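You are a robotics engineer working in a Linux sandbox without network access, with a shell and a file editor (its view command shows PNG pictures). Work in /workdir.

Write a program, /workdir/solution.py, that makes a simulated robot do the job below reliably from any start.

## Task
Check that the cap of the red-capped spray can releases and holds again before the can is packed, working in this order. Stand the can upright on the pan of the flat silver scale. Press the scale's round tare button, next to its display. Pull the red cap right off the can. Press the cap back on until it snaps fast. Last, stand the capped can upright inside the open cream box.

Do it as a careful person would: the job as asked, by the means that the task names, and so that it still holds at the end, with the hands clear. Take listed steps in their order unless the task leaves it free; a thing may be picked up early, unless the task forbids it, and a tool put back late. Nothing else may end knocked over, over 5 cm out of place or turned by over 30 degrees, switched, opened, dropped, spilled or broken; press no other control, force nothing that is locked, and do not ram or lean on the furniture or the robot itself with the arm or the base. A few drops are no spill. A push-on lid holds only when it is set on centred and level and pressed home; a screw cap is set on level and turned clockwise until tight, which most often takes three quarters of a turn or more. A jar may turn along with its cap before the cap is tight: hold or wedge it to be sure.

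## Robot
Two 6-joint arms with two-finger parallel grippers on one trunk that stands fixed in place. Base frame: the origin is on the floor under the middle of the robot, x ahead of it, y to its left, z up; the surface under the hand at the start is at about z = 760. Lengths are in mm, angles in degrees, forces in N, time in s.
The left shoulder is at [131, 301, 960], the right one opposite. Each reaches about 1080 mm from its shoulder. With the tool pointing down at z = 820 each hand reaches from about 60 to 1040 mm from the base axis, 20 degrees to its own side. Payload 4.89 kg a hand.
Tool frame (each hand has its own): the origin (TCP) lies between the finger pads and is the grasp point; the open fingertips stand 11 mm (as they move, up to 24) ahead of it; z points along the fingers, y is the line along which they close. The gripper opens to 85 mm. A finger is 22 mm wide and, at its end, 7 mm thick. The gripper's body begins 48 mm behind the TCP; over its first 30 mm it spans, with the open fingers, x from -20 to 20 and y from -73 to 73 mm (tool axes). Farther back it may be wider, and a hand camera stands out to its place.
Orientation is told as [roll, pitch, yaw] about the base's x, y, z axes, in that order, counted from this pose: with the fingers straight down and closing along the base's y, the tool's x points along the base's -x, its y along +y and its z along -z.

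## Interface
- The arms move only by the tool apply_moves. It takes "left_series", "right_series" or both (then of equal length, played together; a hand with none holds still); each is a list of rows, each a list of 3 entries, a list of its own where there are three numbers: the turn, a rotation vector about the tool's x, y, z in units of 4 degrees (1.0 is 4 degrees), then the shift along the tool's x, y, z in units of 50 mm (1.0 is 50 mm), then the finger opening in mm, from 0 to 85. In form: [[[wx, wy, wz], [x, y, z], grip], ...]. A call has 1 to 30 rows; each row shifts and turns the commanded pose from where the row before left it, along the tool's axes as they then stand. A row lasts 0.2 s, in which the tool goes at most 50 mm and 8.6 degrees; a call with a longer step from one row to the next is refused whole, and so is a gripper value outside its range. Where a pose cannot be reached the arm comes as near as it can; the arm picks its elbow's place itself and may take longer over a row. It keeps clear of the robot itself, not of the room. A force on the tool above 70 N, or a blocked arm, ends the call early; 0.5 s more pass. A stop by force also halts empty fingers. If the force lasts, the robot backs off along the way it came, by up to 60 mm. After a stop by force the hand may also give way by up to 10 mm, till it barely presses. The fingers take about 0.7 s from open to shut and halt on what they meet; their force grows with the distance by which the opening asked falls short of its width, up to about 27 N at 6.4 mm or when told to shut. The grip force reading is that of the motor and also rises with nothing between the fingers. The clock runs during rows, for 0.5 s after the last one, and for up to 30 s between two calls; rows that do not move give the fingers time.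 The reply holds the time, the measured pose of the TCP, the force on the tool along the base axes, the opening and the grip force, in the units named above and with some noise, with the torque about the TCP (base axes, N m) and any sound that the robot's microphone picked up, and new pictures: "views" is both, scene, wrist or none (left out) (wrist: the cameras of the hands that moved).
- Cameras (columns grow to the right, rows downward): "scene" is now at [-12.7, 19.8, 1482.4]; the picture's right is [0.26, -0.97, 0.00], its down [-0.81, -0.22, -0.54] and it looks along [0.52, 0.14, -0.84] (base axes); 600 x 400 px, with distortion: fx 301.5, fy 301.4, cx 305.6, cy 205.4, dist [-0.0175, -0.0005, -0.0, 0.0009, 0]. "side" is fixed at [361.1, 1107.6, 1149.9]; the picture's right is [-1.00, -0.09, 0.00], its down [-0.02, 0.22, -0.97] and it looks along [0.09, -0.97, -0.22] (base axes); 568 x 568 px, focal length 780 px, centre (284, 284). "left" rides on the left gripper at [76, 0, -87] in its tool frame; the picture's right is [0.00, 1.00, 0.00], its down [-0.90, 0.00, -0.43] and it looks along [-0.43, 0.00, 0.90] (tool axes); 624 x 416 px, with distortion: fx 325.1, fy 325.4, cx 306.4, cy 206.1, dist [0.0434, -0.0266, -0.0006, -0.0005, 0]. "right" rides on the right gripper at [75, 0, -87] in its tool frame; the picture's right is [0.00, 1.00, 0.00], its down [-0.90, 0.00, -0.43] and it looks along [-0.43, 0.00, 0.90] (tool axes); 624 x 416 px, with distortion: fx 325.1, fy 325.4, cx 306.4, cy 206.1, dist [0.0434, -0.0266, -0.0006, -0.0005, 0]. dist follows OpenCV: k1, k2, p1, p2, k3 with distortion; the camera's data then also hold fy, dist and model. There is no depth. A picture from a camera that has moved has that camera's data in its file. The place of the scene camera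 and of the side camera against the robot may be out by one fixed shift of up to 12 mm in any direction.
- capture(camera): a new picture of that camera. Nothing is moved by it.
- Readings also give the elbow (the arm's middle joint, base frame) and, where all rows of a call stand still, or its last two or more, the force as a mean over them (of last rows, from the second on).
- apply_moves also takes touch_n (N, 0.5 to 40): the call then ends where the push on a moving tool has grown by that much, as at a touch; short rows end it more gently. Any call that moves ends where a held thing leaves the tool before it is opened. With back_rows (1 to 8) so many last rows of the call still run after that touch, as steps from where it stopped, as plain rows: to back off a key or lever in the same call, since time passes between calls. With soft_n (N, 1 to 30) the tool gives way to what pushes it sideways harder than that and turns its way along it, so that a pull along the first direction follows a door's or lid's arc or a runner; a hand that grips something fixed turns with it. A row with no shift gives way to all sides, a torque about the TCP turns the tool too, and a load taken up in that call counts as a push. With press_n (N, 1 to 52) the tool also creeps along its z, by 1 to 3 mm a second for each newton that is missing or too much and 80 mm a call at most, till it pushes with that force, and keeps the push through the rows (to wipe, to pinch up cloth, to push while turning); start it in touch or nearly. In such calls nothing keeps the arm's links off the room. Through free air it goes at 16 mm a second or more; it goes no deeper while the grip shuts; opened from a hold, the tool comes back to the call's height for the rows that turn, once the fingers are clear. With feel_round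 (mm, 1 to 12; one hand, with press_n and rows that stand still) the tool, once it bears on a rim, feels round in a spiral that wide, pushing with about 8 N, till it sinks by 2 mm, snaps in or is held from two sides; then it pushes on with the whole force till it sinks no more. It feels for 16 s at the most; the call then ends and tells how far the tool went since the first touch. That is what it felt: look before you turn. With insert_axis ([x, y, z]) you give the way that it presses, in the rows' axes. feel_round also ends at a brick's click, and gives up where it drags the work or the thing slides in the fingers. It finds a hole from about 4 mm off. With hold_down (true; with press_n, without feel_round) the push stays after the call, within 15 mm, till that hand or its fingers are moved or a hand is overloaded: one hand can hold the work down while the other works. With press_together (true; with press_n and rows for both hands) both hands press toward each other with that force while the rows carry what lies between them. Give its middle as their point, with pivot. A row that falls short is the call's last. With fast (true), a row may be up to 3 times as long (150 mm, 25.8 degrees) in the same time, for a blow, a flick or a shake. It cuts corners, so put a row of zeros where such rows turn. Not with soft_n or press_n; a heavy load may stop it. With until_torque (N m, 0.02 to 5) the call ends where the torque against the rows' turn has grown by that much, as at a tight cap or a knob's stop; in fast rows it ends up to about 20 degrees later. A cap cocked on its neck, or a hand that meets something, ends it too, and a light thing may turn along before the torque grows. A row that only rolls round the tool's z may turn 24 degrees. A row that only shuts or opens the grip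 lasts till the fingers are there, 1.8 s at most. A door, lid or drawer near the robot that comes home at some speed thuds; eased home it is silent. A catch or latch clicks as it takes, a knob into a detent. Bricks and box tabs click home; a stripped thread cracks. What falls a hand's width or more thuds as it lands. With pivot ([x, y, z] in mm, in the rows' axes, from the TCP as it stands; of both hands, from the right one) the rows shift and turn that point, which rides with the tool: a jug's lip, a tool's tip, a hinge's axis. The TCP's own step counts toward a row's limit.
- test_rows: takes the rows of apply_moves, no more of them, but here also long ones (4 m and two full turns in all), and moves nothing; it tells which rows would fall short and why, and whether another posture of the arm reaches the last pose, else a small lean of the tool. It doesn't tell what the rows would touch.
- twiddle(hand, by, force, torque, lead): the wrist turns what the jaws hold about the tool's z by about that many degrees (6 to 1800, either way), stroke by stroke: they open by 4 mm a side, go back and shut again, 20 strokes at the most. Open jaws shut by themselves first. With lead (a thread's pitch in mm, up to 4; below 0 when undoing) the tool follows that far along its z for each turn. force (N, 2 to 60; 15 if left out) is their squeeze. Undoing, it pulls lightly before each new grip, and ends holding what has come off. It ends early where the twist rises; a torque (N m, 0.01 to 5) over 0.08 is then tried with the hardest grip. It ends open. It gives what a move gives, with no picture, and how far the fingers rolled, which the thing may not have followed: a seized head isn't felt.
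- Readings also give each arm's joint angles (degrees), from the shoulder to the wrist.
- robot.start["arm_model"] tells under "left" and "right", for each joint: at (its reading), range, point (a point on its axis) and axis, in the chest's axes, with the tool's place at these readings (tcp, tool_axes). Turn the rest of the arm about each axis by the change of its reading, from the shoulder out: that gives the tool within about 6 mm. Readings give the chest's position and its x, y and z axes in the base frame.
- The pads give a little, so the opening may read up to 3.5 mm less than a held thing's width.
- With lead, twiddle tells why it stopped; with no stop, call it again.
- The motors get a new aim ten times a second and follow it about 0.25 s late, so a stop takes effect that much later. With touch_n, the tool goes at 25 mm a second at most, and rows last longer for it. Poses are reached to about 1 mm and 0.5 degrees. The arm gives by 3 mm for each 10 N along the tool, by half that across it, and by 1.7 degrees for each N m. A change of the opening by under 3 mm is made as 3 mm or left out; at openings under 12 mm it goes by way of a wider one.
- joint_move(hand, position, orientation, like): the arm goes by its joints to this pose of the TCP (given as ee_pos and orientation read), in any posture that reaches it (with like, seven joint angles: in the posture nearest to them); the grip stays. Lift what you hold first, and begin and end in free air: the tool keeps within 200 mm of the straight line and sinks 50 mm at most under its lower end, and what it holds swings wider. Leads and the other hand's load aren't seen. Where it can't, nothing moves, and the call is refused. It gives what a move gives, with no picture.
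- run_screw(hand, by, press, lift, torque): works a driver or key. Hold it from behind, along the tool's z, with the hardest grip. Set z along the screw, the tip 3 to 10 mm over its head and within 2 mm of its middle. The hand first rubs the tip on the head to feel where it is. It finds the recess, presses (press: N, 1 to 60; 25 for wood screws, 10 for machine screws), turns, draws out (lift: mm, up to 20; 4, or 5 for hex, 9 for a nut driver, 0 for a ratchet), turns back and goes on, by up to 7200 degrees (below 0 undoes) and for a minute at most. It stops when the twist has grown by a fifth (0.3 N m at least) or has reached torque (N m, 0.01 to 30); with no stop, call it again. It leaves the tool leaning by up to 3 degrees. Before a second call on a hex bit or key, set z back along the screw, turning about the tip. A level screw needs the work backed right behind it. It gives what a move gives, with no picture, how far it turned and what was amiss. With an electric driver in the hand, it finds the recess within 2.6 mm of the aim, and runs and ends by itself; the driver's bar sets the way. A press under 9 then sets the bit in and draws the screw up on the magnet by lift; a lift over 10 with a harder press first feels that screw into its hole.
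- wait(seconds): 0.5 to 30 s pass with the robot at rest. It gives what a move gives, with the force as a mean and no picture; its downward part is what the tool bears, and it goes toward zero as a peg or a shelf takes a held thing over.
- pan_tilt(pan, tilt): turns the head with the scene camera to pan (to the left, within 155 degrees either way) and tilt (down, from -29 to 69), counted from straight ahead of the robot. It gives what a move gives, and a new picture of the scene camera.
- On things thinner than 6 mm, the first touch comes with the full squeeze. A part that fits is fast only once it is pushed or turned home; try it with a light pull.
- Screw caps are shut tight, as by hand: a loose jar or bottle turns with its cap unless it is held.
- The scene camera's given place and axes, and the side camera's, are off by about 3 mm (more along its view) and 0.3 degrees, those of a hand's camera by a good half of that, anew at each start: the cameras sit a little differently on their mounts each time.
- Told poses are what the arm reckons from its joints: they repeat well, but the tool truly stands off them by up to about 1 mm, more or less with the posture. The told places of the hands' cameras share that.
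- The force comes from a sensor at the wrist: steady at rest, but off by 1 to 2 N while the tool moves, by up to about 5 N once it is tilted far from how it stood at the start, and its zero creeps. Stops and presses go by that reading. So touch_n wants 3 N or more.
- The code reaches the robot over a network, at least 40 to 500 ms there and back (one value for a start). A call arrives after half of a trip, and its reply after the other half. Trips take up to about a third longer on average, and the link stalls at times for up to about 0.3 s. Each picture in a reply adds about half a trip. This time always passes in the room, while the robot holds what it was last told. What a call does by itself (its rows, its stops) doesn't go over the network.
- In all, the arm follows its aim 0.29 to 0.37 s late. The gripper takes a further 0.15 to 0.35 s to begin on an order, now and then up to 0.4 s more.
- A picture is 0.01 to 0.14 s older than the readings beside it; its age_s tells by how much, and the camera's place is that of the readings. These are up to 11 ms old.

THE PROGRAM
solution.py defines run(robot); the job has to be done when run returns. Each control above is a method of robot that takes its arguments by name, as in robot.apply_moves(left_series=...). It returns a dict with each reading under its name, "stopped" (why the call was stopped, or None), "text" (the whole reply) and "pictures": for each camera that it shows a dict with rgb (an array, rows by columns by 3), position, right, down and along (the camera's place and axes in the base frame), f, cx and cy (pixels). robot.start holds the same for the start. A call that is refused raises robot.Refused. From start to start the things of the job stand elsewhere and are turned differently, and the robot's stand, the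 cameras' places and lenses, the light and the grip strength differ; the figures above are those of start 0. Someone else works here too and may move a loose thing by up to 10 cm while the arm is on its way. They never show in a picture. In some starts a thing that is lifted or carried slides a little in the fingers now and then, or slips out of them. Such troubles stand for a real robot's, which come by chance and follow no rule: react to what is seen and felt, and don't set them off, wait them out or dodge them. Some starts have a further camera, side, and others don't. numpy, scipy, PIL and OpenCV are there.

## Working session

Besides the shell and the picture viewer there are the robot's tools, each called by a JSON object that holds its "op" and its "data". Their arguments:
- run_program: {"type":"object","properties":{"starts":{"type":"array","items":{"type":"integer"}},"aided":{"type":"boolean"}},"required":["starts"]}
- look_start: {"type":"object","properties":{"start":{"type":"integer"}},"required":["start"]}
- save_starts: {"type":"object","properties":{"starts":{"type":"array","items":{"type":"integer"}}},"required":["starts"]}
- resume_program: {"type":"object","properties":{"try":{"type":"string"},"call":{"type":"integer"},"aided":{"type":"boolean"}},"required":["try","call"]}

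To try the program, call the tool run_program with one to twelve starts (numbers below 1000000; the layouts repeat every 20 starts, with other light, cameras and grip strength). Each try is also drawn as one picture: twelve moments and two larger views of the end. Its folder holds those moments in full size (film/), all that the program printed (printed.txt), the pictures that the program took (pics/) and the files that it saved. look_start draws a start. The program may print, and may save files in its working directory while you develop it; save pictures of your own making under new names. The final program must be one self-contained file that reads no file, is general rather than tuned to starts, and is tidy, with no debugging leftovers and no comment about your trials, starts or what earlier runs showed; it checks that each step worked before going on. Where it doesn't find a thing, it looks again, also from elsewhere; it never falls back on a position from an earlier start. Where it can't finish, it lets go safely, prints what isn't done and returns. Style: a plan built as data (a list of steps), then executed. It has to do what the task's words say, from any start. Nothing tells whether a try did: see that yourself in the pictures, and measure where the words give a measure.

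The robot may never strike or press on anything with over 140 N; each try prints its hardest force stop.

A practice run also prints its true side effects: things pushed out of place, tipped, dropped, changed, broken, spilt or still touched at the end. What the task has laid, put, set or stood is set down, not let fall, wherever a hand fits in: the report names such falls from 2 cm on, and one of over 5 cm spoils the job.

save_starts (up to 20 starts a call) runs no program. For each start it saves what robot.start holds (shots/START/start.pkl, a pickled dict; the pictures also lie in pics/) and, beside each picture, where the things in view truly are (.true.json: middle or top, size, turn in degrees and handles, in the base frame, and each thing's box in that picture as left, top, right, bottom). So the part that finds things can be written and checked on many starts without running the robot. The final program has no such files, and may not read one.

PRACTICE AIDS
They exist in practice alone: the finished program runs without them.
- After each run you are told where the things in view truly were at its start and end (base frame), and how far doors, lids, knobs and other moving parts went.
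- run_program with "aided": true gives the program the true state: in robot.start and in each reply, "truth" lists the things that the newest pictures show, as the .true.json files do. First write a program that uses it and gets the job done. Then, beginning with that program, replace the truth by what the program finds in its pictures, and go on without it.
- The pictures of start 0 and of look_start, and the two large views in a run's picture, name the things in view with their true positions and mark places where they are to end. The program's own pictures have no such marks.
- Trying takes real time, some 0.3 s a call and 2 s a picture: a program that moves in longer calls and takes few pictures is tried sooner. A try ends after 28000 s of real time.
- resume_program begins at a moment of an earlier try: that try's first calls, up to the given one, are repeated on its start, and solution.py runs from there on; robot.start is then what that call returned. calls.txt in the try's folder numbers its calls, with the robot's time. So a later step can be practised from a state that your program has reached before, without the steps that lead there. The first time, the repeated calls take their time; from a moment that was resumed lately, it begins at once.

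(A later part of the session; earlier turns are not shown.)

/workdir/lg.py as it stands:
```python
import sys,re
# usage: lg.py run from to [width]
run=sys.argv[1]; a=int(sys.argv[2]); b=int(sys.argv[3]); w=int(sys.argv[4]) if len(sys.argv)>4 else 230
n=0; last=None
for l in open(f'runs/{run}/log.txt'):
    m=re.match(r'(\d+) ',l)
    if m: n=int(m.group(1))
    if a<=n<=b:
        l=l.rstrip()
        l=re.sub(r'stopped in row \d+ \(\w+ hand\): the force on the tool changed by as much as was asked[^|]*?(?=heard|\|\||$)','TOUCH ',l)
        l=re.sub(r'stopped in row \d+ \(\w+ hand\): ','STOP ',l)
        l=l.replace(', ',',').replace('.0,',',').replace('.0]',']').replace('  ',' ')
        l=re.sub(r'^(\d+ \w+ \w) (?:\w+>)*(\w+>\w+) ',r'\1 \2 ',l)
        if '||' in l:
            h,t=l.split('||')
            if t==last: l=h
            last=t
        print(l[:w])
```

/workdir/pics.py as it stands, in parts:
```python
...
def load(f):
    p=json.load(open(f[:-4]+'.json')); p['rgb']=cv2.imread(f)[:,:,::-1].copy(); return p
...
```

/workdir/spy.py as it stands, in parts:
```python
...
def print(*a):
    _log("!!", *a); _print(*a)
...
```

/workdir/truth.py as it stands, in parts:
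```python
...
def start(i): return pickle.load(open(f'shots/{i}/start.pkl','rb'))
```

```bash
cd /workdir && python3 lg.py 018_start10 108 330 230 | cut -c1-230
```

```text
108 appl l look_at>picture t259 [429.2,196.8,1079.4] [0.1,-0.1,-23.1] F [-0.2,0.1,0.1] g 85.1 0.0 || can [517,223,859] 0 lid [517,223,931] 0 box [563,-287] 162.0
   = find_can Can[516.5,224.6,929.2] ax[-0.03,0.01,1] [[0.96,0.83],[0.95,0.78]]
   = refine_can xy Can[516.8,224.6,931] ax[0,0,1] [[0.94,0.76],[0.93,0.74]]
109 appl l hold_body>travel t266 [550.3,349.7,1031] [-0.4,85.1,74.7] F [-1.2,-0.7,-0.9] g 85.1 0.1 
110 appl l hold_body>travel t268 [549.5,350.5,870.8] [-0.6,84.9,74.4] F [-1.3,-0.4,-1.3] g 85.1 0.0 
111 appl l confirm_can>picture t269 [549.4,350.3,871.1] [-0.4,84.8,74.5] F [-0.8,-0.2,-1.2] g 85.1 0.0 
   = refine_can xy Can[513.8,220.9,931] ax[0,0,1] [[0.87,0.93]]
112 appl l take_cap>hold_body t276 [517.5,224.7,859.8] [-0.3,84.8,74.6] F [-1.1,0,-1.2] g 85.1 0.1 
113 appl l take>set_fingers t278 [517.3,224.9,859.8] [-0.9,84.8,74] F [-0.9,0.2,-1.4] g 65.7 44.0 
114 appl l take>picture t280 [517.3,224.9,859.8] [-0.9,84.8,74] F [-1,-0.6,-0.4] g 65.7 43.9 
   = refine_can xy Can[517.1,224.5,924.6] ax[-0,0,1] [[0.97,0]]
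115 test r choose_grip>can_travel t-1 None None F None g None None 
116 appl r grasp>travel t286 [517.7,224.1,1030.5] [0.1,-0.1,54.7] F [0,0.7,-0.8] g 85.1 0.0 
117 appl r grasp>travel t288 [517,224.9,1002.3] [0.1,-0.1,54.7] F [0,0.6,0.1] g 85.1 0.0 
118 appl r confirm_can>picture t289 [517,224.8,1002.4] [0.1,-0.1,54.7] F [0,0.7,0.1] g 85.1 0.0 
   = refine_can xy Can[517.2,223.9,931] ax[-0,0,1] [[0.92,0.46]]
119 appl r take_cap>grasp t294 [516.5,224.1,927.7] [-0.1,0.4,54.7] F [-0.1,0.4,0] g 85.1 0.1 || can [517,222,859] 0 lid [517,222,931] 0 box [563,-287] 162.0
120 appl r confirm_can>picture t295 [516.6,224.1,928.1] [-0.1,0.4,54.7] F [-0.1,0.3,0] g 85.1 0.1 
   = refine_can xy Can[517.3,223.7,931] ax[-0,0,1] [[0.88,0.55]]
121 appl r take>set_fingers t297 [516.7,224,928.2] [-0.2,0.4,54.7] F [-0.1,0.2,0.1] g 66.0 42.5 
122 appl r take>picture t299 [516.7,224,928.2] [-0.2,0.4,54.7] F [0.3,-0.2,0.3] g 66.0 43.1 
   = refine_can xy Can[517.1,224.5,925.7] ax[-0,0,1] [[0.86,0]]
123 appl r pull_cap t301 [516.8,224.1,929.4] [-0.2,0.4,54.7] F [0.6,0.8,-7.5] g 66.0 43.7 || can [517,222,860] 0 lid [517,222,932] 0 box [563,-287] 162.0
124 appl r pull_cap t302 [516.9,223.9,935.4] [-0.2,0.3,54.7] F [-0.4,0.8,-0.5] g 66.0 43.6 heard: pop || can [517,222,859] 0 lid [517,222,938] 0 box [563,-287] 162.0
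125 appl r pull_cap t305 [517,224.5,1011] [-0.1,-0.1,54.7] F [0.4,0.6,-1] g 66.0 43.5 || can [517,222,859] 0 lid [517,223,1014] 1 box [563,-287] 162.0
126 appl l pull_cap>picture t306 [517.5,224.6,859.8] [-0.8,84.8,74.2] F [-1.2,0.3,-1.6] g 65.7 43.8 
!! FAULT cap [514,223,1011] 55 0
127 appl r settle_cap>hold_at t308 [513.8,222.8,1011.2] [-0.1,-0.1,54.7] F [0,0.9,-0.6] g 66.0 43.4 || can [517,222,859] 0 lid [514,221,1014] 1 box [563,-287] 162.0
128 appl r hold_at>set_fingers t310 [514,222.7,1011.5] [-0.1,-0.1,54.7] F [0.2,0.7,-0.4] g 72.9 0.0 || can [517,222,859] 0 lid [537,216,930] 29 box [563,-287] 162.0
129 appl r hold_at>withdraw t311 [514.2,222.8,1030.2] [-0.1,-0.2,54.7] F [0,0.6,-1.1] g 72.9 0.0 
130 appl r hold_at>set_fingers t313 [514.1,222.8,1029.7] [0.2,-0.1,54.7] F [0.1,0.8,-1] g 0.0 31.0 
!! press the cap back on: dropped on purpose
131 wait r regroup t316 [514,222.8,1029.7] [0.2,-0.1,54.7] F [0,0.7,-0.9] g 0.0 31.3 
132 appl r park>travel t320 [427.6,-549.5,1152.5] [0,0.1,-0.2] F [0.1,0.6,-0.6] g 85.1 0.0 
133 appl l locate_can>let_go t322 [517.6,224.5,859.8] [-0.7,84.8,74.3] F [-0.3,-0.3,-1.3] g 65.7 43.3 TOUCH 
134 appl l let_go>set_fingers t323 [517.7,224.5,859.9] [-0.6,84.8,74.3] F [-1,-0.4,-1.1] g 85.1 0.1 
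135 appl l let_go>withdraw t325 [551.2,350.3,870.8] [4.8,85.2,80] F [-1.2,-1,-1.2] g 85.1 0.1 
136 appl l let_go>withdraw t327 [550,348.8,1030.2] [-2.6,84.5,72.6] F [-0.9,-0.3,-1.4] g 85.1 0.1 
137 appl l park>travel t331 [430.7,550.8,1150] [0,0,-0.4] F [0.2,-0.5,0.1] g 85.1 0.0 
138 test r look_at>can_travel t-1 None None F None g None None 
139 appl r look_at>travel t337 [443.1,227.9,1080.4] [0.2,0.1,55] F [0,0.8,-0.8] g 85.1 0.1 
140 appl r look_at>picture t338 [443.1,228,1081.4] [0.2,0.1,55] F [-0.2,0.7,-0.9] g 85.1 0.0 
141 appl r look_at>travel t340 [542.4,158.4,1079.9] [-0.2,-0.1,54.9] F [-0.1,0.7,-0.8] g 85.1 0.1 
142 appl r look_at>picture t341 [542.1,158.7,1079.8] [-0.3,-0.1,54.9] F [-0.2,0.2,-0.8] g 85.1 0.1 
   = find_can Can[536.4,217,931] ax[0.45,-0.16,0.88] [[0.96,0],[0.96,0]]
143 appl r park>travel t347 [427.6,-550,1148.7] [0.4,0.1,-0.4] F [0.3,1,-0.9] g 85.1 0.1 
144 test l choose_grip>can_travel t-1 None None F None g None None 
145 test l choose_grip>can_travel t-1 None None F None g None None 
146 appl l grasp>travel t350 [535.1,217.1,1030.9] [0,-0.1,-19.1] F [0,0.2,-0.3] g 85.1 0.0 
147 appl l grasp>travel t352 [535.4,217.7,1003.3] [-0.1,-0.1,-19.1] F [-0.1,0.1,0.2] g 85.1 0.1 
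148 appl l confirm_can>picture t353 [535.3,217.7,1003.3] [-0.1,-0.1,-19.1] F [-0.1,0.4,-0.1] g 85.1 0.0 
   = refine_can xy Can[536.5,217.9,931] ax[0.45,-0.16,0.88] [[0.97,0]]
149 appl l stand_up>grasp t357 [535,217.8,928] [-0.1,-0.1,-19.1] F [-0.2,0.1,0] g 85.1 0.1 
150 appl l confirm_can>picture t358 [535.1,217.8,928.3] [-0.1,-0.1,-19.1] F [0.2,0.3,0.2] g 85.1 0.1 
   = refine_can xy Can[535.3,218.5,931] ax[0.45,-0.16,0.88] [[0.88,0]]
151 appl l take>set_fingers t361 [535.3,217.6,928.2] [-0.1,0.4,-19.1] F [-0.2,0.1,0.1] g 65.3 43.3 || can [518,223,859] 0 lid [537,216,931] 27 box [563,-287] 162.0
152 appl l take>picture t362 [535.3,217.6,928.2] [-0.1,0.4,-19.1] F [-0.3,0.1,0] g 65.3 43.5 
   = refine_can xy Can[536.5,217.2,931.6] ax[0.45,-0.15,0.88] [[0.93,0]]
153 appl l stand_up>lift t365 [534.3,217.8,978] [-0.1,-0.2,-19.1] F [0,-0.1,-0.9] g 65.3 43.3 || can [518,223,859] 0 lid [536,217,981] 27 box [563,-287] 162.0
154 appl l check_load>picture t366 [534.3,217.7,977.9] [-0.1,-0.2,-19.1] F [-0.1,0.2,-0.8] g 65.3 43.6 || can [518,223,859] 0 lid [536,216,981] 27 box [563,-287] 162.0
   = refine_can xy Can[535.4,217.3,981.3] ax[0.44,-0.15,0.89] [[0.93,0]]
155 appl l make_ready>stand_up t368 [534.7,217.8,1020.6] [-0.1,-0.2,-19.1] F [-0.2,0.1,-0.6] g 65.3 43.8 || can [518,223,859] 0 lid [536,216,1024] 27 box [563,-287] 162.0
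156 appl l make_ready>stand_up t372 [640.4,40.2,1017.6] [0,0,11.8] F [-0.3,0.6,-0.3] g 65.3 43.3 || can [518,223,859] 0 lid [642,40,1021] 27 box [563,-287] 162.0
157 appl l make_ready>stand_up t374 [640.4,40.2,1020.9] [0.5,-28.5,11.6] F [0.5,-0.3,0.2] g 65.3 43.4 || can [518,223,859] 0 lid [641,40,1025] 2 box [563,-287] 162.0
158 appl l make_ready>stand_up t377 [639.3,40.1,842.6] [0,-28.2,11.9] F [0.6,-0.4,0] g 65.3 43.5 || can [518,223,859] 0 lid [640,39,847] 1 box [563,-287] 162.0
159 appl l stand_up>let_go t382 [644.1,36.6,790.3] [-0.9,-29.2,12.3] F [0.5,-0.8,-0.2] g 65.3 42.8 STOP the arm was blocked (forearm on something outside); the commanded pose is now the measured one || can [519,235,859] 0 lid [645
160 appl l let_go>set_fingers t384 [644.4,36.2,790.5] [-1,-29.3,12.4] F [0.5,-0.7,-0.1] g 84.8 0.0 || can [519,235,859] 0 lid [645,35,783] 0 box [563,-287] 162.0
161 appl l let_go>withdraw t386 [644,37.4,1029.5] [-0.2,-29,12] F [0.7,-0.5,-0.3] g 84.8 0.1 
162 appl l park>travel t390 [431.1,549.5,1151.8] [0.2,-0.1,-0.1] F [0,0.1,-0.1] g 84.8 0.0 
163 test r look_at>can_travel t-1 None None F None g None None 
164 appl r look_at>travel t395 [541.2,37.8,1080.6] [-0.2,0,38.4] F [0.5,0.7,-0.6] g 85.1 0.1 
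165 appl r look_at>picture t397 [541.5,38.9,1080.6] [-0.2,0,38.4] F [0.2,0.6,-0.6] g 85.1 0.1 
166 appl r look_at>travel t399 [615,-55.6,1079.7] [0.6,-0.2,38.5] F [0.1,0.8,-0.9] g 85.1 0.1 
167 appl r look_at>picture t400 [615.2,-55.6,1079.4] [0.5,-0.1,38.5] F [0.2,1.1,-1.3] g 85.1 0.1 
   = find_can Can[646.1,36.4,782.7] ax[-0.01,0.02,1] [[0.94,0],[0.93,0]]
   = refine_can xy Can[646.1,36.3,783] ax[0,0,1] [[0.93,0],[0.93,0]]
168 appl r top_of_cap>travel t403 [646.3,36.8,1029.3] [-0.1,0.2,37.9] F [0.2,0.6,-0.7] g 0.0 35.6 
169 appl r top_of_cap>travel t405 [646.5,36.2,849.1] [-0.1,-0.3,37.9] F [0.1,0.9,-0.6] g 0.0 36.0 
170 appl r make_ready>top_of_cap t409 [646.7,36,829.7] [-0.1,-0.3,37.9] F [0.3,0.9,0] g 0.0 34.4 TOUCH 
171 appl r top_of_cap>withdraw t411 [647.8,36.6,1030.2] [-0.1,0.2,37.9] F [0.1,0.6,-1] g 0.0 34.9 
172 test r choose_grip>can_travel t-1 None None F None g None None 
173 appl r park>travel t417 [430.1,-550.6,1148.3] [0.2,0.1,0.1] F [0,1,-1.2] g 84.8 0.0 
174 appl l hold_body>travel t421 [550.8,349.3,1029.8] [0.3,84.8,75.3] F [-1,-0.3,-1.2] g 84.8 0.0 
175 appl l hold_body>travel t423 [550.4,348.4,870.8] [0.2,85.4,75.2] F [-1.3,-0.5,-0.9] g 84.8 0.0 
176 appl l take_cap>hold_body t429 [517.4,223.9,860.3] [0.5,85.2,75.6] F [-0.8,0,-1.5] g 84.8 0.2 
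177 appl l take>set_fingers t431 [517.3,223.9,860] [0.5,85,75.6] F [-1.9,-0.6,-1.4] g 65.3 43.5 || can [520,235,859] 0 lid [645,35,783] 0 box [563,-287] 162.0
178 appl l take>picture t432 [517.3,223.9,860] [0.4,85,75.5] F [-1.6,-0.5,-1.6] g 65.3 43.4 
   = refine_can xy Can[517.4,224.1,756.3] ax[0,-0,1] [[0,0]]
179 test r choose_grip>can_travel t-1 None None F None g None None 
180 appl r grasp>travel t440 [647.2,36.1,1028.6] [0.1,0.3,37.7] F [0,0.1,-0.6] g 84.8 0.0 
181 appl r grasp>travel t442 [646.9,36.1,861.9] [0.1,-0.1,38.1] F [0.3,1,-0.2] g 84.8 0.1 
182 appl r confirm_can>picture t443 [646.8,36.1,861.8] [0.1,-0.2,38.1] F [0.4,1.3,-0.4] g 84.8 0.0 
   = refine_can xy Can[645.2,35.5,783] ax[0,0,1] [[0.97,0]]
183 appl r take_cap>grasp t447 [646.4,35.9,785.6] [0.1,-0.2,38.1] F [0.3,1,0.2] g 84.8 0.1 
184 appl r confirm_can>picture t449 [646.3,36,785.9] [0.1,-0.2,38.1] F [-0.1,1.2,0.1] g 84.8 0.1 
   = refine_can xy Can[645.4,35.8,783] ax[0,0,1] [[0.94,0]]
185 appl r take>set_fingers t451 [646.7,36.1,787.1] [0,-0.1,38] F [-0.6,0.8,3] g 57.8 41.3 || can [520,235,859] 0 lid [646,35,783] 0 box [563,-287] 162.0
186 appl r take>picture t453 [646.7,36.1,787.1] [0,-0.1,38] F [-0.8,0.9,3.5] g 57.8 40.7 
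   = refine_can xy Can[646.4,35.9,782.8] ax[-0,-0,1] [[0.91,0]]
187 appl r press_cap>pull_cap t455 [646.2,36,789.5] [0,-0.1,37.9] F [0.5,1.1,-0.6] g 57.8 41.4 || can [520,235,859] 0 lid [646,35,785] 0 box [563,-287] 162.0
188 appl r press_cap>pull_cap t456 [646.1,35.8,792.6] [0,-0.1,37.9] F [-0.1,0.4,-0.8] g 57.8 40.6 || can [520,235,859] 0 lid [646,35,789] 0 box [563,-287] 162.0
189 appl r press_cap>pull_cap t458 [646,35.6,796.7] [-0.1,-1.5,38] F [-0.4,1.2,-1] g 57.8 40.5 || can [520,235,859] 0 lid [646,35,793] 1 box [563,-287] 162.0
190 appl r press_cap>pull_cap t460 [646.4,35.9,799.9] [-0.5,1.4,37.9] F [-0.2,0.6,-0.8] g 57.8 40.3 || can [520,235,859] 0 lid [646,35,796] 2 box [563,-287] 162.0
191 appl r press_cap>pull_cap t466 [646.6,35.4,1010.9] [0.3,1.3,38] F [0.3,1.3,-0.9] g 57.8 40.6 || can [520,235,859] 0 lid [646,34,1007] 1 box [563,-287] 162.0
192 appl l pull_cap>picture t467 [517.3,223.9,860] [0.5,85,75.6] F [-0.9,0.2,-1.2] g 65.3 43.4 
193 appl r settle_cap>hold_at t472 [518.2,225.4,1014.9] [-0.1,0.1,54.4] F [0.5,1.1,-1.5] g 57.8 40.3 || can [520,235,859] 0 lid [518,224,1011] 0 box [563,-287] 162.0
194 appl r press_cap>settle_cap t473 [518.3,225.2,1015] [-0.1,0.1,54.4] F [0.5,1.3,-1.4] g 57.8 40.4 || can [520,235,859] 0 lid [519,224,1011] 0 box [563,-287] 162.0
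195 appl r settle_cap>hold_at t475 [517,224.6,980.7] [0.1,-0.3,54.9] F [-0.4,1.1,-0.5] g 57.8 40.9 || can [520,235,859] 0 lid [517,223,977] 0 box [563,-287] 162.0
196 appl r check_load>picture t476 [517,224.6,980.8] [0.1,-0.3,54.9] F [-0.2,1.4,-0.6] g 57.8 40.5 
   = refine_can xy Can[516.8,224.3,977.1] ax[-0,-0,1] [[0.9,0]]
197 appl r settle_cap>hold_at t478 [517,224.7,948.7] [-0.1,0.1,54.5] F [0,0.9,-1] g 65.3 43.6 || can [520,235,859] 0 lid [517,223,946] 0 box [563,-287] 162.0
198 appl r settle_cap>hold_at t480 [517.1,225.2,947] [0,0,54.5] F [0.4,2.3,-0.3] g 65.3 43.6 TOUCH || can [520,234,859] 0 lid [517,224,945] 0 box [563,-287] 162.0
199 appl r press_cap>settle_cap t482 [517.4,225.8,946.1] [0,-0.2,54.5] F [0.2,2.8,2.1] g 65.3 43.5 || can [520,235,859] 0 lid [518,224,944] 0 box [563,-287] 162.0
200 appl r press_cap>settle_cap t484 [517.6,226.3,945.3] [0,-0.2,54.5] F [0.5,2.5,2.4] g 65.3 43.9 || can [520,234,859] 0 lid [518,225,943] 0 box [563,-287] 162.0
201 appl r press_cap>push_home t485 [517.8,227,943.4] [0.1,-0.5,54.5] F [0.9,4.8,5.3] g 65.3 43.9 || can [520,234,859] 0 lid [518,226,941] 1 box [563,-287] 162.0
202 appl r press_cap>push_home t487 [517.8,227.5,941.9] [0.2,-0.7,54.5] F [1.2,6.5,6.9] g 65.3 44.2 || can [520,234,859] 0 lid [518,226,940] 1 box [563,-287] 162.0
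203 appl r press_cap>push_home t489 [518.1,228.1,939.5] [0.2,-0.9,54.5] F [1.7,7.4,8.4] g 65.3 43.7 || can [520,234,859] 0 lid [518,227,937] 3 box [563,-287] 162.0
204 appl r press_cap>push_home t490 [518,228.2,937.5] [0.3,-1.1,54.5] F [2.4,8.4,9.7] g 65.3 43.3 || can [520,234,859] 0 lid [518,226,935] 5 box [563,-287] 162.0
205 appl r press_cap>push_home t492 [518.5,228.7,937.6] [0.1,-0.2,54.5] F [0.6,5.2,1.5] g 65.3 44.2 || can [520,234,859] 0 lid [518,227,935] 4 box [563,-287] 162.0
206 appl r push_with_fingertips>set_fingers t495 [518.3,229.1,937.7] [0.2,-0.3,54.5] F [0.2,0.7,-0.5] g 84.8 0.1 || can [520,235,859] 0 lid [518,228,932] 6 box [563,-287] 162.0
207 appl r press_cap>push_with_fingertips t496 [517.9,223.3,997.1] [0,0.2,54.5] F [0.3,1,-0.6] g 84.8 0.1 
208 appl r push_with_fingertips>set_fingers t498 [517.8,223.4,997.1] [0,0.2,54.5] F [0.4,0.6,-0.5] g 0.0 35.2 
209 appl r press_cap>push_with_fingertips t502 [516.5,223.8,980.4] [0,0.2,54.5] F [0.2,0.5,0.1] g 0.0 35.1 TOUCH 
210 appl r push_with_fingertips>push_home t504 [516.5,223.8,980.2] [0,0,54.5] F [-0.3,0.2,5.1] g 0.0 33.6 
211 appl r push_with_fingertips>push_home t505 [516.5,223.8,979.9] [0,-0.1,54.5] F [-0.9,-0.1,9.8] g 0.0 33.3 
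212 appl r push_with_fingertips>push_home t507 [516.7,223.9,979.6] [-0.1,-0.4,54.5] F [-1.9,-2.2,15.8] g 0.0 33.9 || can [520,235,859] 0 lid [518,229,932] 6 box [563,-287] 162.0
213 appl r push_with_fingertips>push_home t508 [517.1,224,979.5] [-0.1,-0.5,54.5] F [-1.7,-2.7,19.4] g 0.0 34.4 
214 appl r push_with_fingertips>push_home t510 [516.6,224.1,979.4] [-0.1,-0.9,54.5] F [-1.8,-0.9,24.7] g 0.0 33.8 
215 appl r push_with_fingertips>push_home t511 [516.6,224.2,979.3] [-0.1,-1.1,54.6] F [-2.4,-1.2,30.3] g 0.0 34.3 
216 appl r push_with_fingertips>push_home t513 [516.7,224.3,979.2] [-0.1,-1.2,54.6] F [-3,-2.8,35.5] g 0.0 34.0 || can [521,235,859] 0 lid [518,229,932] 6 box [563,-287] 162.0
217 appl r push_with_fingertips>push_home t514 [517.1,224.5,979.1] [-0.1,-1.5,54.6] F [-3.6,-3.5,40.7] g 0.0 33.9 
218 appl r push_with_fingertips>push_home t516 [517,224.6,979] [-0.3,-1.7,54.5] F [-3.2,-5.4,45.7] g 0.0 33.8 
219 appl r push_with_fingertips>push_home t517 [517.2,224.6,980.2] [0,0.2,54.5] F [0.1,-1.1,2.1] g 0.0 33.9 || can [520,235,859] 0 lid [518,229,932] 6 box [563,-287] 162.0
220 appl r push_with_fingertips>withdraw t518 [516.6,224.7,1028.8] [0,0.2,54.5] F [0.5,0.4,-0.8] g 0.0 35.4 
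221 appl r press_cap>set_fingers t521 [516.5,224.8,1028.7] [0,0.2,54.5] F [0.4,0.6,-0.8] g 85.1 0.1 
!! press the cap back on: the cap has not snapped fast
222 wait r regroup t524 [516.5,224.8,1028.7] [0,0.2,54.5] F [0.4,0.4,-0.8] g 85.1 0.2 
223 appl r park>travel t528 [430.9,-550.2,1150.7] [0,-0.2,0.2] F [0.5,0.8,-0.7] g 85.1 0.1 
224 appl l locate_can>let_go t529 [517.1,223.8,859.9] [0.4,85,75.5] F [-0.7,-0.5,-1.4] g 65.3 43.2 TOUCH 
225 appl l let_go>set_fingers t531 [517.1,223.8,859.9] [0.6,85,75.7] F [-1.1,-0.3,-1.4] g 85.1 0.2 
226 appl l let_go>withdraw t533 [550.7,349.7,871.4] [0.4,85,75.5] F [-1.2,-0.6,-1.1] g 85.1 0.0 
227 appl l let_go>withdraw t535 [550.5,348.7,1029.9] [0.2,84.8,75.4] F [-1.3,-0.3,-1.3] g 85.1 0.1 
228 appl l park>travel t539 [430.9,551.4,1148.7] [-0.2,-0.1,-0.4] F [-0.3,-0.4,-0.3] g 85.1 0.1 
229 test r look_at>can_travel t-1 None None F None g None None 
230 appl r look_at>travel t544 [446,229.7,1078.4] [-0.1,0.4,54.8] F [0.2,0.7,-0.8] g 85.1 0.1 
231 appl r look_at>picture t545 [446.4,229.5,1078.3] [0,0.2,54.7] F [0.2,1,-0.6] g 85.1 0.0 
232 appl r look_at>travel t547 [545.2,160.1,1081.4] [0.2,-0.3,54.8] F [0.1,0.5,-0.5] g 85.1 0.0 
233 appl r look_at>picture t548 [545.1,160.4,1081.1] [0.1,-0.2,54.7] F [-0.1,0.9,-0.9] g 85.1 0.0 
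   = find_can Can[518,230,931.9] ax[-0.03,-0.11,0.99] [[0.93,0],[0.95,0]]
   = refine_can xy Can[518.2,230.2,931.9] ax[0,0,1] [[0.91,0],[0.92,0]]
234 test r choose_grip>can_travel t-1 None None F None g None None 
235 appl r park>travel t555 [429.8,-549.6,1150.6] [0.1,-0.2,0.1] F [-0.1,0.9,-1.1] g 85.1 0.0 
236 appl l hold_body>travel t560 [551.4,349.4,1030.5] [0.5,85.2,75.6] F [-1.4,-0.1,-1.2] g 85.1 0.0 
237 appl l hold_body>travel t561 [551.2,349.7,871.6] [0.1,85.3,75.1] F [-0.9,-0.7,-1] g 85.1 0.0 
238 appl l take_cap>hold_body t568 [516.7,224.1,858.5] [0.1,84.6,75.2] F [-1.1,-0.1,-1] g 85.1 0.0 
239 appl l take>set_fingers t570 [516.6,224.3,858.7] [0.3,84.6,75.3] F [-1.5,0.6,-0.7] g 65.3 43.5 || can [520,235,859] 0 lid [517,228,932] 6 box [563,-287] 162.0
240 appl l take>picture t571 [516.6,224.3,858.7] [0.2,84.6,75.2] F [-0.4,0.4,-1.2] g 65.3 43.2 
   = refine_can xy Can[516.6,224.3,923.5] ax[0,-0,1] [[0.89,0]]
241 test r choose_grip>can_travel t-1 None None F None g None None 
242 appl r grasp>travel t579 [518.9,229.8,1028.4] [0,0.2,69.8] F [0.4,0.7,-0.3] g 85.1 0.1 || can [520,235,859] 0 lid [517,229,932] 6 box [563,-287] 162.0
243 appl r grasp>travel t580 [518.6,230,1004.4] [0,0.1,69.8] F [-0.1,0.6,-0.2] g 85.1 0.1 || can [520,235,859] 0 lid [517,228,932] 6 box [563,-287] 162.0
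244 appl r confirm_can>picture t582 [518.6,229.9,1004.4] [0,0.1,69.8] F [-0.1,0.6,-0.2] g 85.1 0.1 
   = refine_can xy Can[516.7,230,931.9] ax[0,0,1] [[0.91,0]]
245 appl r take_cap>grasp t586 [518.4,229.9,929] [0.1,-0.3,69.8] F [-0.2,0.3,-0.1] g 85.1 0.1 
246 appl r confirm_can>picture t587 [518.4,229.8,929.1] [0.1,-0.3,69.8] F [-0.1,0.6,-0.1] g 85.1 0.1 
   = refine_can xy Can[516.6,229.6,931.9] ax[0,0,1] [[0.87,0]]
247 appl r take>set_fingers t589 [517.9,230.1,929.4] [0.4,-0.4,69.9] F [-3.3,0.5,1.9] g 66.0 43.3 || can [520,235,859] 0 lid [518,228,933] 6 box [563,-287] 162.0
248 appl r take>picture t591 [517.9,230.1,929.4] [0.4,-0.4,69.9] F [-3,0.5,2.3] g 66.0 43.2 || can [520,235,859] 0 lid [518,228,933] 7 box [563,-287] 162.0
   = refine_can xy Can[518,230.3,932] ax[0.01,-0,1] [[0.88,0]]
249 appl r take_cap>ease_sideways t593 [517.7,230,929.1] [0.3,-0.3,69.9] F [-2.3,-0.3,2.4] g 66.0 43.9 || can [520,235,859] 0 lid [518,228,933] 6 box [563,-287] 162.0
250 appl r press_cap>pull_cap t594 [517.6,229.9,931.6] [0.2,-0.3,69.8] F [0.5,0.4,-0.9] g 66.0 43.7 || can [520,235,859] 0 lid [518,228,935] 6 box [563,-287] 162.0
251 appl r press_cap>pull_cap t596 [517.7,230.1,935.5] [0.2,-0.3,69.8] F [0.4,0.7,-0.8] g 65.7 44.0 || can [520,235,859] 0 lid [518,228,939] 6 box [563,-287] 162.0
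252 appl r press_cap>pull_cap t598 [517.5,229.6,939.1] [0.3,-1.9,69.8] F [0.4,0.7,-0.9] g 65.7 43.4 || can [520,235,859] 0 lid [518,228,942] 8 box [563,-287] 162.0
253 appl r press_cap>pull_cap t600 [517.5,229.6,943] [0.1,1.2,69.8] F [0.4,0.6,-0.7] g 65.7 43.6 || can [520,235,859] 0 lid [517,228,946] 5 box [563,-287] 162.0
254 appl r press_cap>pull_cap t602 [517.7,230.5,1010.2] [0,1.6,69.8] F [0.2,1.1,-0.9] g 65.7 43.5 || can [520,235,859] 0 lid [518,229,1014] 5 box [563,-287] 162.0
255 appl l pull_cap>picture t604 [516.7,224.3,858.7] [0.5,84.7,75.5] F [-0.7,-0.3,-1.2] g 65.3 43.0 
256 appl r settle_cap>hold_at t606 [517.4,224.5,1009.1] [0,-0.4,55] F [0.4,0.9,-0.7] g 65.7 44.1 || can [520,235,859] 0 lid [517,223,1013] 7 box [563,-287] 162.0
257 appl r press_cap>settle_cap t607 [517.4,224.5,1009] [0,-0.4,54.5] F [0.2,0.9,-0.9] g 65.7 43.9 
258 appl r settle_cap>hold_at t609 [517.5,224.6,973.9] [0,-0.4,55] F [0.4,0.6,-0.4] g 65.7 44.1 || can [520,235,859] 0 lid [517,223,977] 6 box [563,-287] 162.0
259 appl r check_load>picture t610 [517.5,224.6,973.6] [0,-0.4,55] F [0.4,0.4,-0.5] g 65.7 43.4 
   = refine_can xy Can[517.6,224.8,976.1] ax[0,0,1] [[0.86,0]]
260 appl r settle_cap>hold_at t612 [516.6,224.1,942.9] [0,-0.4,54.5] F [0.4,0.4,-0.5] g 65.7 43.1 || can [520,235,859] 0 lid [516,222,946] 6 box [563,-287] 162.0
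261 appl r settle_cap>hold_at t615 [516.7,225.2,936.1] [0,-0.4,54.5] F [0.5,2.1,-0.5] g 65.7 44.5 TOUCH || can [520,235,859] 0 lid [516,223,940] 7 box [563,-287] 162.0
262 appl r press_cap>settle_cap t617 [516.5,225.1,936] [0,-0.5,54.5] F [0.5,2.1,1.4] g 65.7 43.6 || can [520,235,859] 0 lid [516,223,939] 7 box [563,-287] 162.0
263 appl r press_cap>settle_cap t618 [516.5,225.5,935] [0.1,-0.7,54.5] F [0.3,3.2,2.9] g 65.7 43.7 || can [520,234,859] 0 lid [516,224,938] 7 box [563,-287] 162.0
264 appl r press_cap>settle_cap t620 [516.5,226.5,933.7] [0.1,-0.7,54.5] F [0.8,3.2,2.9] g 65.7 43.4 || can [520,234,859] 0 lid [516,225,937] 7 box [563,-287] 162.0
265 appl r press_cap>settle_cap t622 [516.4,227.5,932.4] [0.1,-0.7,54.5] F [1,3.6,3.2] g 65.7 44.0 || can [520,234,859] 0 lid [516,226,936] 7 box [563,-287] 162.0
266 appl r press_cap>settle_cap t624 [516.7,229.3,929.9] [0.1,-0.7,54.6] F [0.6,3.4,3.3] g 65.7 43.6 || can [520,234,859] 0 lid [516,227,933] 7 box [563,-287] 162.0
267 appl r press_cap>settle_cap t625 [517.2,229.7,929.6] [0.2,-0.3,54.6] F [-1,1.9,5.8] g 65.7 42.8 || can [520,234,859] 0 lid [517,228,933] 6 box [563,-287] 162.0
268 appl r press_cap>push_home t627 [516.9,229.6,929.5] [0.3,-0.6,54.6] F [0.7,2.7,10.9] g 65.7 43.5 
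269 appl r press_cap>push_home t629 [517.1,230,929.2] [0.3,-0.8,54.6] F [-0.9,2.5,16.6] g 65.7 43.3 
270 appl r press_cap>push_home t630 [517.1,230.3,928.9] [0.3,-0.9,54.7] F [-2.5,1.4,21.6] g 65.7 43.0 || can [520,234,859] 0 lid [517,229,933] 5 box [563,-287] 162.0
271 appl r press_cap>push_home t632 [517.1,230.6,928] [0.4,-1.1,54.7] F [-2.9,2.6,25.8] g 65.7 44.0 || can [520,235,859] 0 lid [517,229,932] 6 box [563,-287] 162.0
272 appl r press_cap>push_home t634 [517.4,230.4,927.3] [0.4,-1.1,54.7] F [-0.5,1.9,28.6] g 65.7 43.8 || can [520,235,859] 0 lid [518,229,932] 6 box [563,-287] 162.0
273 appl r press_cap>push_home t636 [517.3,230.6,925] [0.9,-1.2,54.7] F [-2,0.4,31.2] g 65.7 43.0 
274 appl r press_cap>push_home t637 [517.3,230.5,924.6] [1.4,-1.4,54.7] F [-2.5,0.8,34.6] g 65.7 42.2 
275 appl r press_cap>push_home t639 [517.6,230,924.3] [1.6,-1.5,54.8] F [-1.6,-2,40.1] g 65.7 42.0 
276 appl r press_cap>push_home t641 [517.5,230.1,924.1] [2,-1.4,54.8] F [-5.6,-2.7,46.9] g 65.7 42.4 
277 appl r press_cap>push_home t642 [516.6,229.7,925.7] [0.3,-0.6,54.4] F [1.4,3.9,5.2] g 65.7 41.6 || can [520,234,859] 0 lid [517,228,934] 5 box [563,-287] 162.0
278 appl r push_with_fingertips>set_fingers t645 [516.5,229.7,925.8] [0.4,-0.6,54.4] F [0.3,0.6,0] g 85.1 0.1 || can [520,235,859] 0 lid [517,229,932] 6 box [563,-287] 162.0
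279 appl r press_cap>push_with_fingertips t647 [516.7,224,994.8] [-0.2,-0.3,54.4] F [0.5,0.7,-1.2] g 85.1 0.0 
280 appl r push_with_fingertips>set_fingers t649 [516.6,223.8,995.3] [-0.2,-0.3,54.7] F [0.1,0.6,-1.1] g 0.0 33.6 
281 appl r press_cap>push_with_fingertips t653 [516.9,223.6,980.3] [-0.2,-0.3,54.7] F [-0.2,0.7,0.7] g 0.0 33.5 TOUCH 
282 appl r push_with_fingertips>push_home t654 [516.9,223.7,980] [-0.3,-0.5,54.7] F [-0.8,0.2,4.7] g 0.0 34.1 
283 appl r push_with_fingertips>push_home t656 [516.9,223.8,979.8] [-0.3,-0.7,54.7] F [-1.2,-0.8,10.1] g 0.0 34.0 
284 appl r push_with_fingertips>push_home t657 [517,224,979.7] [-0.3,-0.8,54.7] F [-1.6,-1.5,14] g 0.0 33.6 
285 appl r push_with_fingertips>push_home t659 [517,224,979.5] [-0.3,-1,54.7] F [-2.6,-2.6,19.2] g 0.0 33.6 || can [520,235,859] 0 lid [518,229,932] 6 box [563,-287] 162.0
286 appl r push_with_fingertips>push_home t660 [517,224.1,979.4] [-0.3,-1.2,54.7] F [-3.4,-3.5,24.3] g 0.0 33.8 
287 appl r push_with_fingertips>push_home t662 [517.1,224.3,979.4] [-0.4,-1.4,54.7] F [-4.3,-4.5,29.9] g 0.0 33.8 
288 appl r push_with_fingertips>push_home t663 [517.3,224.5,979.3] [-0.4,-1.6,54.7] F [-5.3,-5.8,35.4] g 0.0 34.2 || can [520,235,859] 0 lid [518,230,932] 6 box [563,-287] 162.0
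289 appl r push_with_fingertips>push_home t665 [517.1,224.7,979.1] [-0.4,-1.8,54.7] F [-5.9,-7.2,40.8] g 0.0 33.8 
290 appl r push_with_fingertips>push_home t666 [516.9,224.4,978.9] [-0.4,-2,54.7] F [-6,-7.7,47.4] g 0.0 33.8 
291 appl r push_with_fingertips>push_home t668 [517.2,224.7,980.2] [-0.3,-0.3,54.7] F [-0.8,-1.2,3.2] g 0.0 34.1 || can [520,236,859] 0 lid [518,230,932] 6 box [563,-287] 162.0
292 appl r push_with_fingertips>withdraw t669 [517.1,224,1028] [0.2,-0.1,54.7] F [0.1,0.7,-0.4] g 0.0 34.1 || can [520,235,859] 0 lid [517,229,932] 6 box [563,-287] 162.0
293 appl r press_cap>set_fingers t671 [517.1,224.5,1028.4] [0.2,-0.2,54.7] F [0,0.8,-0.2] g 85.1 0.1 
!! press the cap back on: the cap has not snapped fast
294 wait r regroup t674 [517.1,224.5,1028.4] [0.2,-0.2,54.7] F [0.1,0.8,-0.3] g 85.1 0.1 
295 appl r park>travel t678 [428.2,-550,1148.9] [0.3,-0.1,-0.3] F [0.6,0.6,-0.3] g 85.1 0.1 
296 appl l locate_can>let_go t680 [516.7,223.8,858.8] [0.3,84.5,75.3] F [-1.5,-0.8,-1.2] g 65.3 43.0 TOUCH 
297 appl l let_go>set_fingers t681 [516.7,223.8,858.8] [0.3,84.5,75.3] F [-0.8,-0.2,-1] g 85.1 0.0 
298 appl l let_go>withdraw t683 [550.1,349.9,871.4] [-0.1,84.4,75] F [-1.3,-0.5,-1.1] g 85.1 0.0 
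299 appl l let_go>withdraw t685 [550,348.6,1030] [0.4,84.3,75.5] F [-0.9,-0.3,-1.5] g 85.1 0.1 
300 appl l park>travel t689 [431.1,551,1148.9] [-0.3,0,-0.4] F [0.3,0,-0.3] g 85.1 0.0 
301 test r look_at>can_travel t-1 None None F None g None None 
302 appl r look_at>travel t695 [447.4,229.6,1081.4] [0.1,-0.2,54.6] F [0.6,0.4,-0.5] g 85.1 0.0 
303 appl r look_at>picture t697 [446.3,230,1080.3] [0,-0.2,54.6] F [0.3,0.1,-0.4] g 85.1 0.0 
304 appl r look_at>travel t699 [545,160.5,1080.4] [0.1,0.3,54.7] F [0.6,0.5,-0.2] g 85.1 0.1 
305 appl r look_at>picture t700 [545.2,160.7,1080.1] [-0.1,0.3,54.7] F [0.2,1,-0.1] g 85.1 0.0 
   = find_can Can[517.3,229.4,932.6] ax[-0.04,-0.12,0.99] [[0.93,0],[0.96,0]]
   = refine_can xy Can[517.4,229.6,932.6] ax[0,0,1] [[0.91,0],[0.92,0]]
306 test r choose_grip>can_travel t-1 None None F None g None None 
307 appl r park>travel t707 [430.3,-549.9,1148.7] [0.3,-0.1,-0.1] F [0.8,1.1,0] g 85.1 0.0 
308 appl l hold_body>travel t711 [551.3,350,1030.8] [-1.5,85,73.6] F [-1,-0.6,-1.1] g 85.1 0.0 
309 appl l hold_body>travel t713 [549.9,348.6,870.7] [-1.8,85.1,73.2] F [-0.9,-0.2,-1.3] g 85.1 0.0 
310 appl l take_cap>hold_body t719 [517.5,224.3,860.8] [4.2,84.9,79.2] F [-1,-0.3,-1.3] g 85.1 0.1 
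311 appl l take>set_fingers t722 [517.4,224.6,860.9] [4.2,84.9,79.2] F [-0.9,0.2,-1.4] g 65.3 43.1 || can [520,234,859] 0 lid [518,228,932] 6 box [563,-287] 162.0
312 appl l take>picture t723 [517.4,224.6,860.9] [4.3,84.9,79.3] F [-1.2,-0.3,-1.4] g 65.3 43.1 
   = refine_can xy Can[517.7,224,925.4] ax[0.01,-0,1] [[0.92,0]]
313 test r choose_grip>can_travel t-1 None None F None g None None 
314 appl r grasp>travel t732 [517,229.1,1032.1] [0.1,-0.2,85] F [0.5,1.1,-0.6] g 85.1 0.0 
315 appl r grasp>travel t734 [517.3,230.4,1003.9] [-0.3,0.4,85] F [-0.1,0.5,0] g 85.1 0.0 
316 appl r confirm_can>picture t735 [517.3,230.4,1003.9] [-0.3,0.4,85] F [-0.2,0.3,-0.1] g 85.1 0.1 
   = refine_can xy Can[517.1,228.8,932.6] ax[0,0,1] [[0.92,0]]
317 appl r take_cap>grasp t739 [516.9,230.1,929.3] [0.1,-0.2,85] F [0.5,0.9,0.4] g 85.1 0.1 
318 appl r confirm_can>picture t740 [516.9,230,929.5] [0.1,-0.2,85] F [0.2,1,0.4] g 85.1 0.1 
   = refine_can xy Can[517.4,229.7,932.6] ax[0,0,1] [[0.92,0]]
319 appl r take>set_fingers t743 [517.3,230,930.1] [0,-0.2,84.8] F [-0.2,0.6,0.9] g 65.3 43.7 || can [520,234,859] 0 lid [518,227,933] 7 box [563,-287] 162.0
320 appl r take>picture t744 [517.3,230,930.1] [0,-0.2,84.8] F [0.5,0.8,0.5] g 65.3 43.4 
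   = refine_can xy Can[517.3,229.6,932.7] ax[-0,0,1] [[0.88,0]]
321 appl r press_cap>pull_cap t746 [517.1,230.1,933.1] [0,-0.2,84.8] F [-0.2,1.3,-0.7] g 65.3 43.7 || can [520,234,859] 0 lid [518,227,937] 7 box [563,-287] 162.0
322 appl r press_cap>pull_cap t748 [517,230.1,937.2] [0,-0.2,84.8] F [0.1,0.7,-0.3] g 65.3 43.6 || can [520,234,859] 0 lid [518,228,940] 7 box [563,-287] 162.0
323 appl r press_cap>pull_cap t749 [516.9,229.7,940.4] [0.3,-1.9,84.8] F [0.1,1.1,-0.6] g 65.3 43.4 || can [520,234,859] 0 lid [518,227,944] 8 box [563,-287] 162.0
324 appl r press_cap>pull_cap t751 [516.4,229.7,943.5] [0,1.2,84.8] F [0,1.1,-1.1] g 65.3 43.4 || can [520,234,859] 0 lid [517,227,947] 5 box [563,-287] 162.0
325 appl r press_cap>pull_cap t754 [518.1,229.3,1011.6] [0,1.6,84.8] F [-0.3,0.9,-0.6] g 65.3 43.3 || can [520,234,859] 0 lid [519,227,1015] 5 box [563,-287] 162.0
326 appl l pull_cap>picture t755 [517.3,224.4,860.9] [4,85,79.1] F [-0.8,0.3,-1.4] g 65.3 43.2 
327 appl r settle_cap>hold_at t758 [517.2,225.4,1007.8] [0.3,-0.2,54.7] F [0.1,0.8,-0.2] g 65.3 43.8 || can [520,234,859] 0 lid [517,223,1011] 7 box [563,-287] 162.0
328 appl r press_cap>settle_cap t759 [517.3,225.4,1007.8] [0.3,-0.1,54.7] F [0.3,0.5,-0.3] g 65.3 43.5 
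329 appl r settle_cap>hold_at t761 [517.5,225.1,973.6] [-0.2,-0.3,54.8] F [0.2,1.2,-0.6] g 65.3 43.7 || can [520,234,859] 0 lid [517,223,977] 7 box [563,-287] 162.0
330 appl r check_load>picture t762 [517.5,225.1,973.9] [-0.2,-0.3,54.7] F [0.3,1.1,-0.6] g 65.3 43.3 
   = refine_can xy Can[517.3,224.8,977.4] ax[-0,0,1] [[0.88,0]]
```

```bash
cd /workdir && cat kin.py; python3 - <<'E'
import pickle,numpy as np
s=pickle.load(open('shots/0/start.pkl','rb'))
np.set_printoptions(precision=1,suppress=True)
for h in('left','right'):
    m=s['arm_model'][h]
    print(h,{k:(np.array(v).round(2).tolist()) for k,v in m.items()})
E
python3 lg.py 018_start4 0 500 260 | grep -B6 -A3 -E '^!! (stand|press|pull)' | cut -c1-250
```

```text
import numpy as np
from scipy.spatial.transform import Rotation as Rot
from scipy.optimize import least_squares
R0=np.diag([-1.,1,-1])
def fk(m,q,chest=(0,0,960)):
    R=np.eye(3); t=np.zeros(3); pts=[]
    for a,p,ax,qq in zip(m['at'],m['point'],m['axis'],q):
        p=np.array(p); pts.append(R@p+t+chest)
        Rj=Rot.from_rotvec(np.array(ax)*np.radians(qq-a)).as_matrix()
        t=R@(p-Rj@p)+t; R=R@Rj
    return R@np.array(m['tcp'])+t+chest, R@np.array(m['tool_axes']).T, np.array(pts)
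def ik(m,p,R,q0):
    idx=[0,1,3,4,5,6]
    def full(x):
        q=np.zeros(7); q[idx]=x; return q
    def f(x):
        pp,RR,_=fk(m,full(x))
        return np.r_[pp-p,300*Rot.from_matrix(RR@R.T).as_rotvec()]
    r=least_squares(f,np.array(q0)[idx])
    return full(r.x),np.linalg.norm(r.fun)
def tool(az,lean):
    """tool leaning by lean degrees from straight down toward azimuth az; camera (x) on the side it leans to (up)"""
    return Rot.from_euler('z',az,degrees=True).as_matrix()@Rot.from_euler('y',-lean,degrees=True).as_matrix()@np.diag([1.,-1,-1])
def path(m,p0,R0_,p1,R1,q,n=12):
    rv=Rot.from_matrix(R1@R0_.T).as_rotvec()
    for k in range(1,n+1):
        s=k/n
        q,e=ik(m,p0+(p1-p0)*s,Rot.from_rotvec(rv*s).as_matrix()@R0_,q)
    return q,e
   = refine_can xy Can[330.1,65.7,978.1] ax[0.01,-0.01,1] [[0.9,0]]
!! FAULT low [330,66,968] 38 31
21 appl l stand_on_pan>hold_at t42 [330.2,65.6,968] [0.1,-31.5,38] F [-0.1,1.1,-2.4] g 64.7 19.3 || can [357,87,908] 31 lid [328,63,969] 31 box [523,-148] -85.0
22 appl l hold_at>set_fingers t44 [330.2,65.6,968] [0.1,-31.5,38.1] F [-0.9,0.7,0.5] g 71.9 0.0 || can [377,101,842] 3 lid [375,99,914] 3 box [523,-148] -85.0
23 appl l hold_at>withdraw t45 [329.4,65.6,1030.8] [0.1,-31.4,38] F [-0.6,1,0.7] g 71.9 0.1 || can [380,104,841] 0 lid [380,104,913] 0 box [523,-148] -85.0
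24 appl l hold_at>set_fingers t47 [329.4,65.5,1030.7] [0.1,-31.5,38.1] F [-0.7,0.8,0.5] g 0.0 16.3 
!! stand the can on the scale's pan: dropped on purpose
25 wait l regroup t50 [329.4,65.5,1030.7] [0.1,-31.5,38.1] F [-0.5,0.9,0.4] g 0.0 16.1 
26 appl l look_at_scale>travel t52 [463.8,320.7,1030.5] [-0.2,-0.3,0.1] F [-0.2,-0.7,-0.1] g 85.1 0.1 
27 appl l look_at_scale>picture t53 [463.8,320.8,1030.3] [-0.1,-0.3,0.1] F [-0.3,-0.4,0.5] g 85.1 0.1 
--
88 appl l pull_cap>picture t172 [567.3,318.7,860.1] [-2.1,85,72.8] F [1.6,-0.6,3.8] g 65.3 20.0 || can [567,319,859] 0 lid [567,319,1013] 0 box [523,-148] -85.0
!! FAULT cap [566,323,1011] 56 15
89 appl r settle_cap>hold_at t174 [566.5,322.8,1010.9] [0,-15.1,55.4] F [-0.1,-1,-1] g 65.7 19.5 || can [567,319,859] 0 lid [566,323,1014] 0 box [523,-148] -85.0
90 appl r hold_at>set_fingers t175 [566.6,322.7,1011] [0,-15.1,55.9] F [-0.1,-0.7,-1.8] g 71.9 0.1 || can [567,319,859] 0 lid [585,306,931] 32 box [523,-148] -85.0
91 appl r hold_at>withdraw t176 [566.3,322.6,1030.1] [-0.3,-14.8,55.5] F [0.1,-1,-1.9] g 71.9 0.0 
92 appl r hold_at>set_fingers t178 [566.2,323,1030.4] [-0.3,-14.8,55.5] F [0,-0.6,-1.3] g 0.0 14.8 
!! press the cap back on: dropped on purpose
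93 wait r regroup t180 [566.2,323,1030.4] [-0.3,-14.8,55.5] F [0,-0.7,-1.2] g 0.0 14.7 
94 appl r park>travel t186 [428.4,-549.5,1147.5] [0.5,0.1,0] F [0.3,-0.1,-0.2] g 85.1 0.0 || can [567,319,859] 0 lid [585,307,931] 32 box [523,-148] -85.0
95 appl l locate_can>let_go t187 [567.2,319.1,860] [-1.4,84.9,73.5] F [0.5,-0.1,0.5] g 65.3 19.6 TOUCH 
--
115 test r look_at>can_travel t-1 None None F None g None None 
116 test r look_at>can_travel t-1 None None F None g None None 
117 test r look_at>can_travel t-1 None None F None g None None 
118 test r look_at>can_travel t-1 None None F None g None None 
119 test r look_at>can_travel t-1 None None F None g None None 
120 test r look_at>can_travel t-1 None None F None g None None 
!! press the cap back on: the right hand cannot look there
121 wait r regroup t202 [428.8,-549.6,1147.8] [0.4,0.1,0] F [0.3,-0.4,0.2] g 85.1 0.0 
122 pan_ r locate_can>survey t203 [428.8,-549.7,1147.8] [0.4,0.1,0] F [0.1,-0.6,-0.8] g 85.1 0.1 
   = find_can Can[600.1,308.2,920.9] ax[0.21,0.98,0.05] [[0.84,0]]
--
163 test r choose_grip>can_travel t-1 None None F None g None None 
164 appl r grasp>travel t297 [562.5,118.5,1031.1] [0.1,-14.8,2] F [-0.6,-0.4,-0.8] g 85.1 0.0 
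165 appl r grasp>travel t299 [562.8,118.3,861.4] [0.2,-14.8,2] F [-0.1,-0.3,0] g 85.1 0.0 
166 appl r confirm_can>picture t300 [563,118.4,860.9] [0.2,-14.8,2] F [-0.4,-0.2,-0.4] g 85.1 0.0 
   = refine_can xy Can[559.8,117.6,783] ax[0,0,1] [[0.82,0]]
167 appl r take_cap>grasp t304 [562.4,119.3,788.1] [-0.3,-15.5,2.1] F [-0.4,-0.2,-0.4] g 85.1 0.1 STOP the arm was blocked (forearm on something outside); the commanded pose is now the measured one || can [567,319,859] 0 lid [560,120,783] 0 box [523,
!! press the cap back on: the right hand met something on its way down
168 appl r regroup>withdraw t307 [562.9,118.9,1029.5] [0.2,-15.4,2] F [-0.3,-0.1,-1.3] g 85.1 0.1 || can [568,319,859] 0 lid [560,120,783] 0 box [523,-148] -85.0
169 wait r regroup t310 [562.7,118.9,1029.8] [0.2,-15.4,2] F [-0.9,-0.2,-1.2] g 85.1 0.0 
170 appl r park>travel t314 [430,-549.7,1151.2] [-0.1,-0.3,0.1] F [-0.2,-0.3,-0.4] g 85.1 0.2 
--
   = refine_can xy Can[549.4,96.8,979.7] ax[-0.01,-0,1] [[0.77,0]]
!! FAULT near [550,97,968] -18 31
247 appl r lift_into_box>hold_at t478 [550.8,96.5,968.2] [-0.5,-30.5,-18] F [-0.1,1.3,-3.6] g 65.3 19.2 || can [568,91,901] 16 lid [549,97,970] 16 box [523,-148] -85.0
248 appl r hold_at>set_fingers t480 [550.8,96.5,968.1] [-0.5,-30.5,-18] F [-0.2,1.5,-1.1] g 72.3 0.1 || can [582,87,841] 0 lid [582,87,913] 0 box [523,-148] -85.0
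249 appl r hold_at>withdraw t481 [549.7,96.4,1030.1] [0.3,-30.8,-18.4] F [-0.1,1.2,-0.7] g 72.3 0.0 
250 appl r hold_at>set_fingers t483 [549.5,96.4,1029.9] [0.2,-30.8,-18.4] F [-0.5,1.2,-1] g 0.0 15.8 
!! stand the can in the box: dropped on purpose
251 wait r regroup t486 [549.5,96.4,1029.9] [0.3,-30.8,-18.4] F [-0.1,1.1,-1.1] g 0.0 16.0 
252 test r look_at>can_travel t-1 None None F None g None None 
253 appl r look_at>travel t488 [449.2,-195.3,1197] [0.4,-0.4,30.5] F [-0.4,-0.3,-0.3] g 85.1 0.1 Traceback (most recent call last):
  File "<stdin>", line 6, in <module>
numpy._core._exceptions._UFuncOutputCastingError: Cannot cast ufunc 'multiply' output from dtype('float64') to dtype('bool') with casting rule 'same_kind'
```

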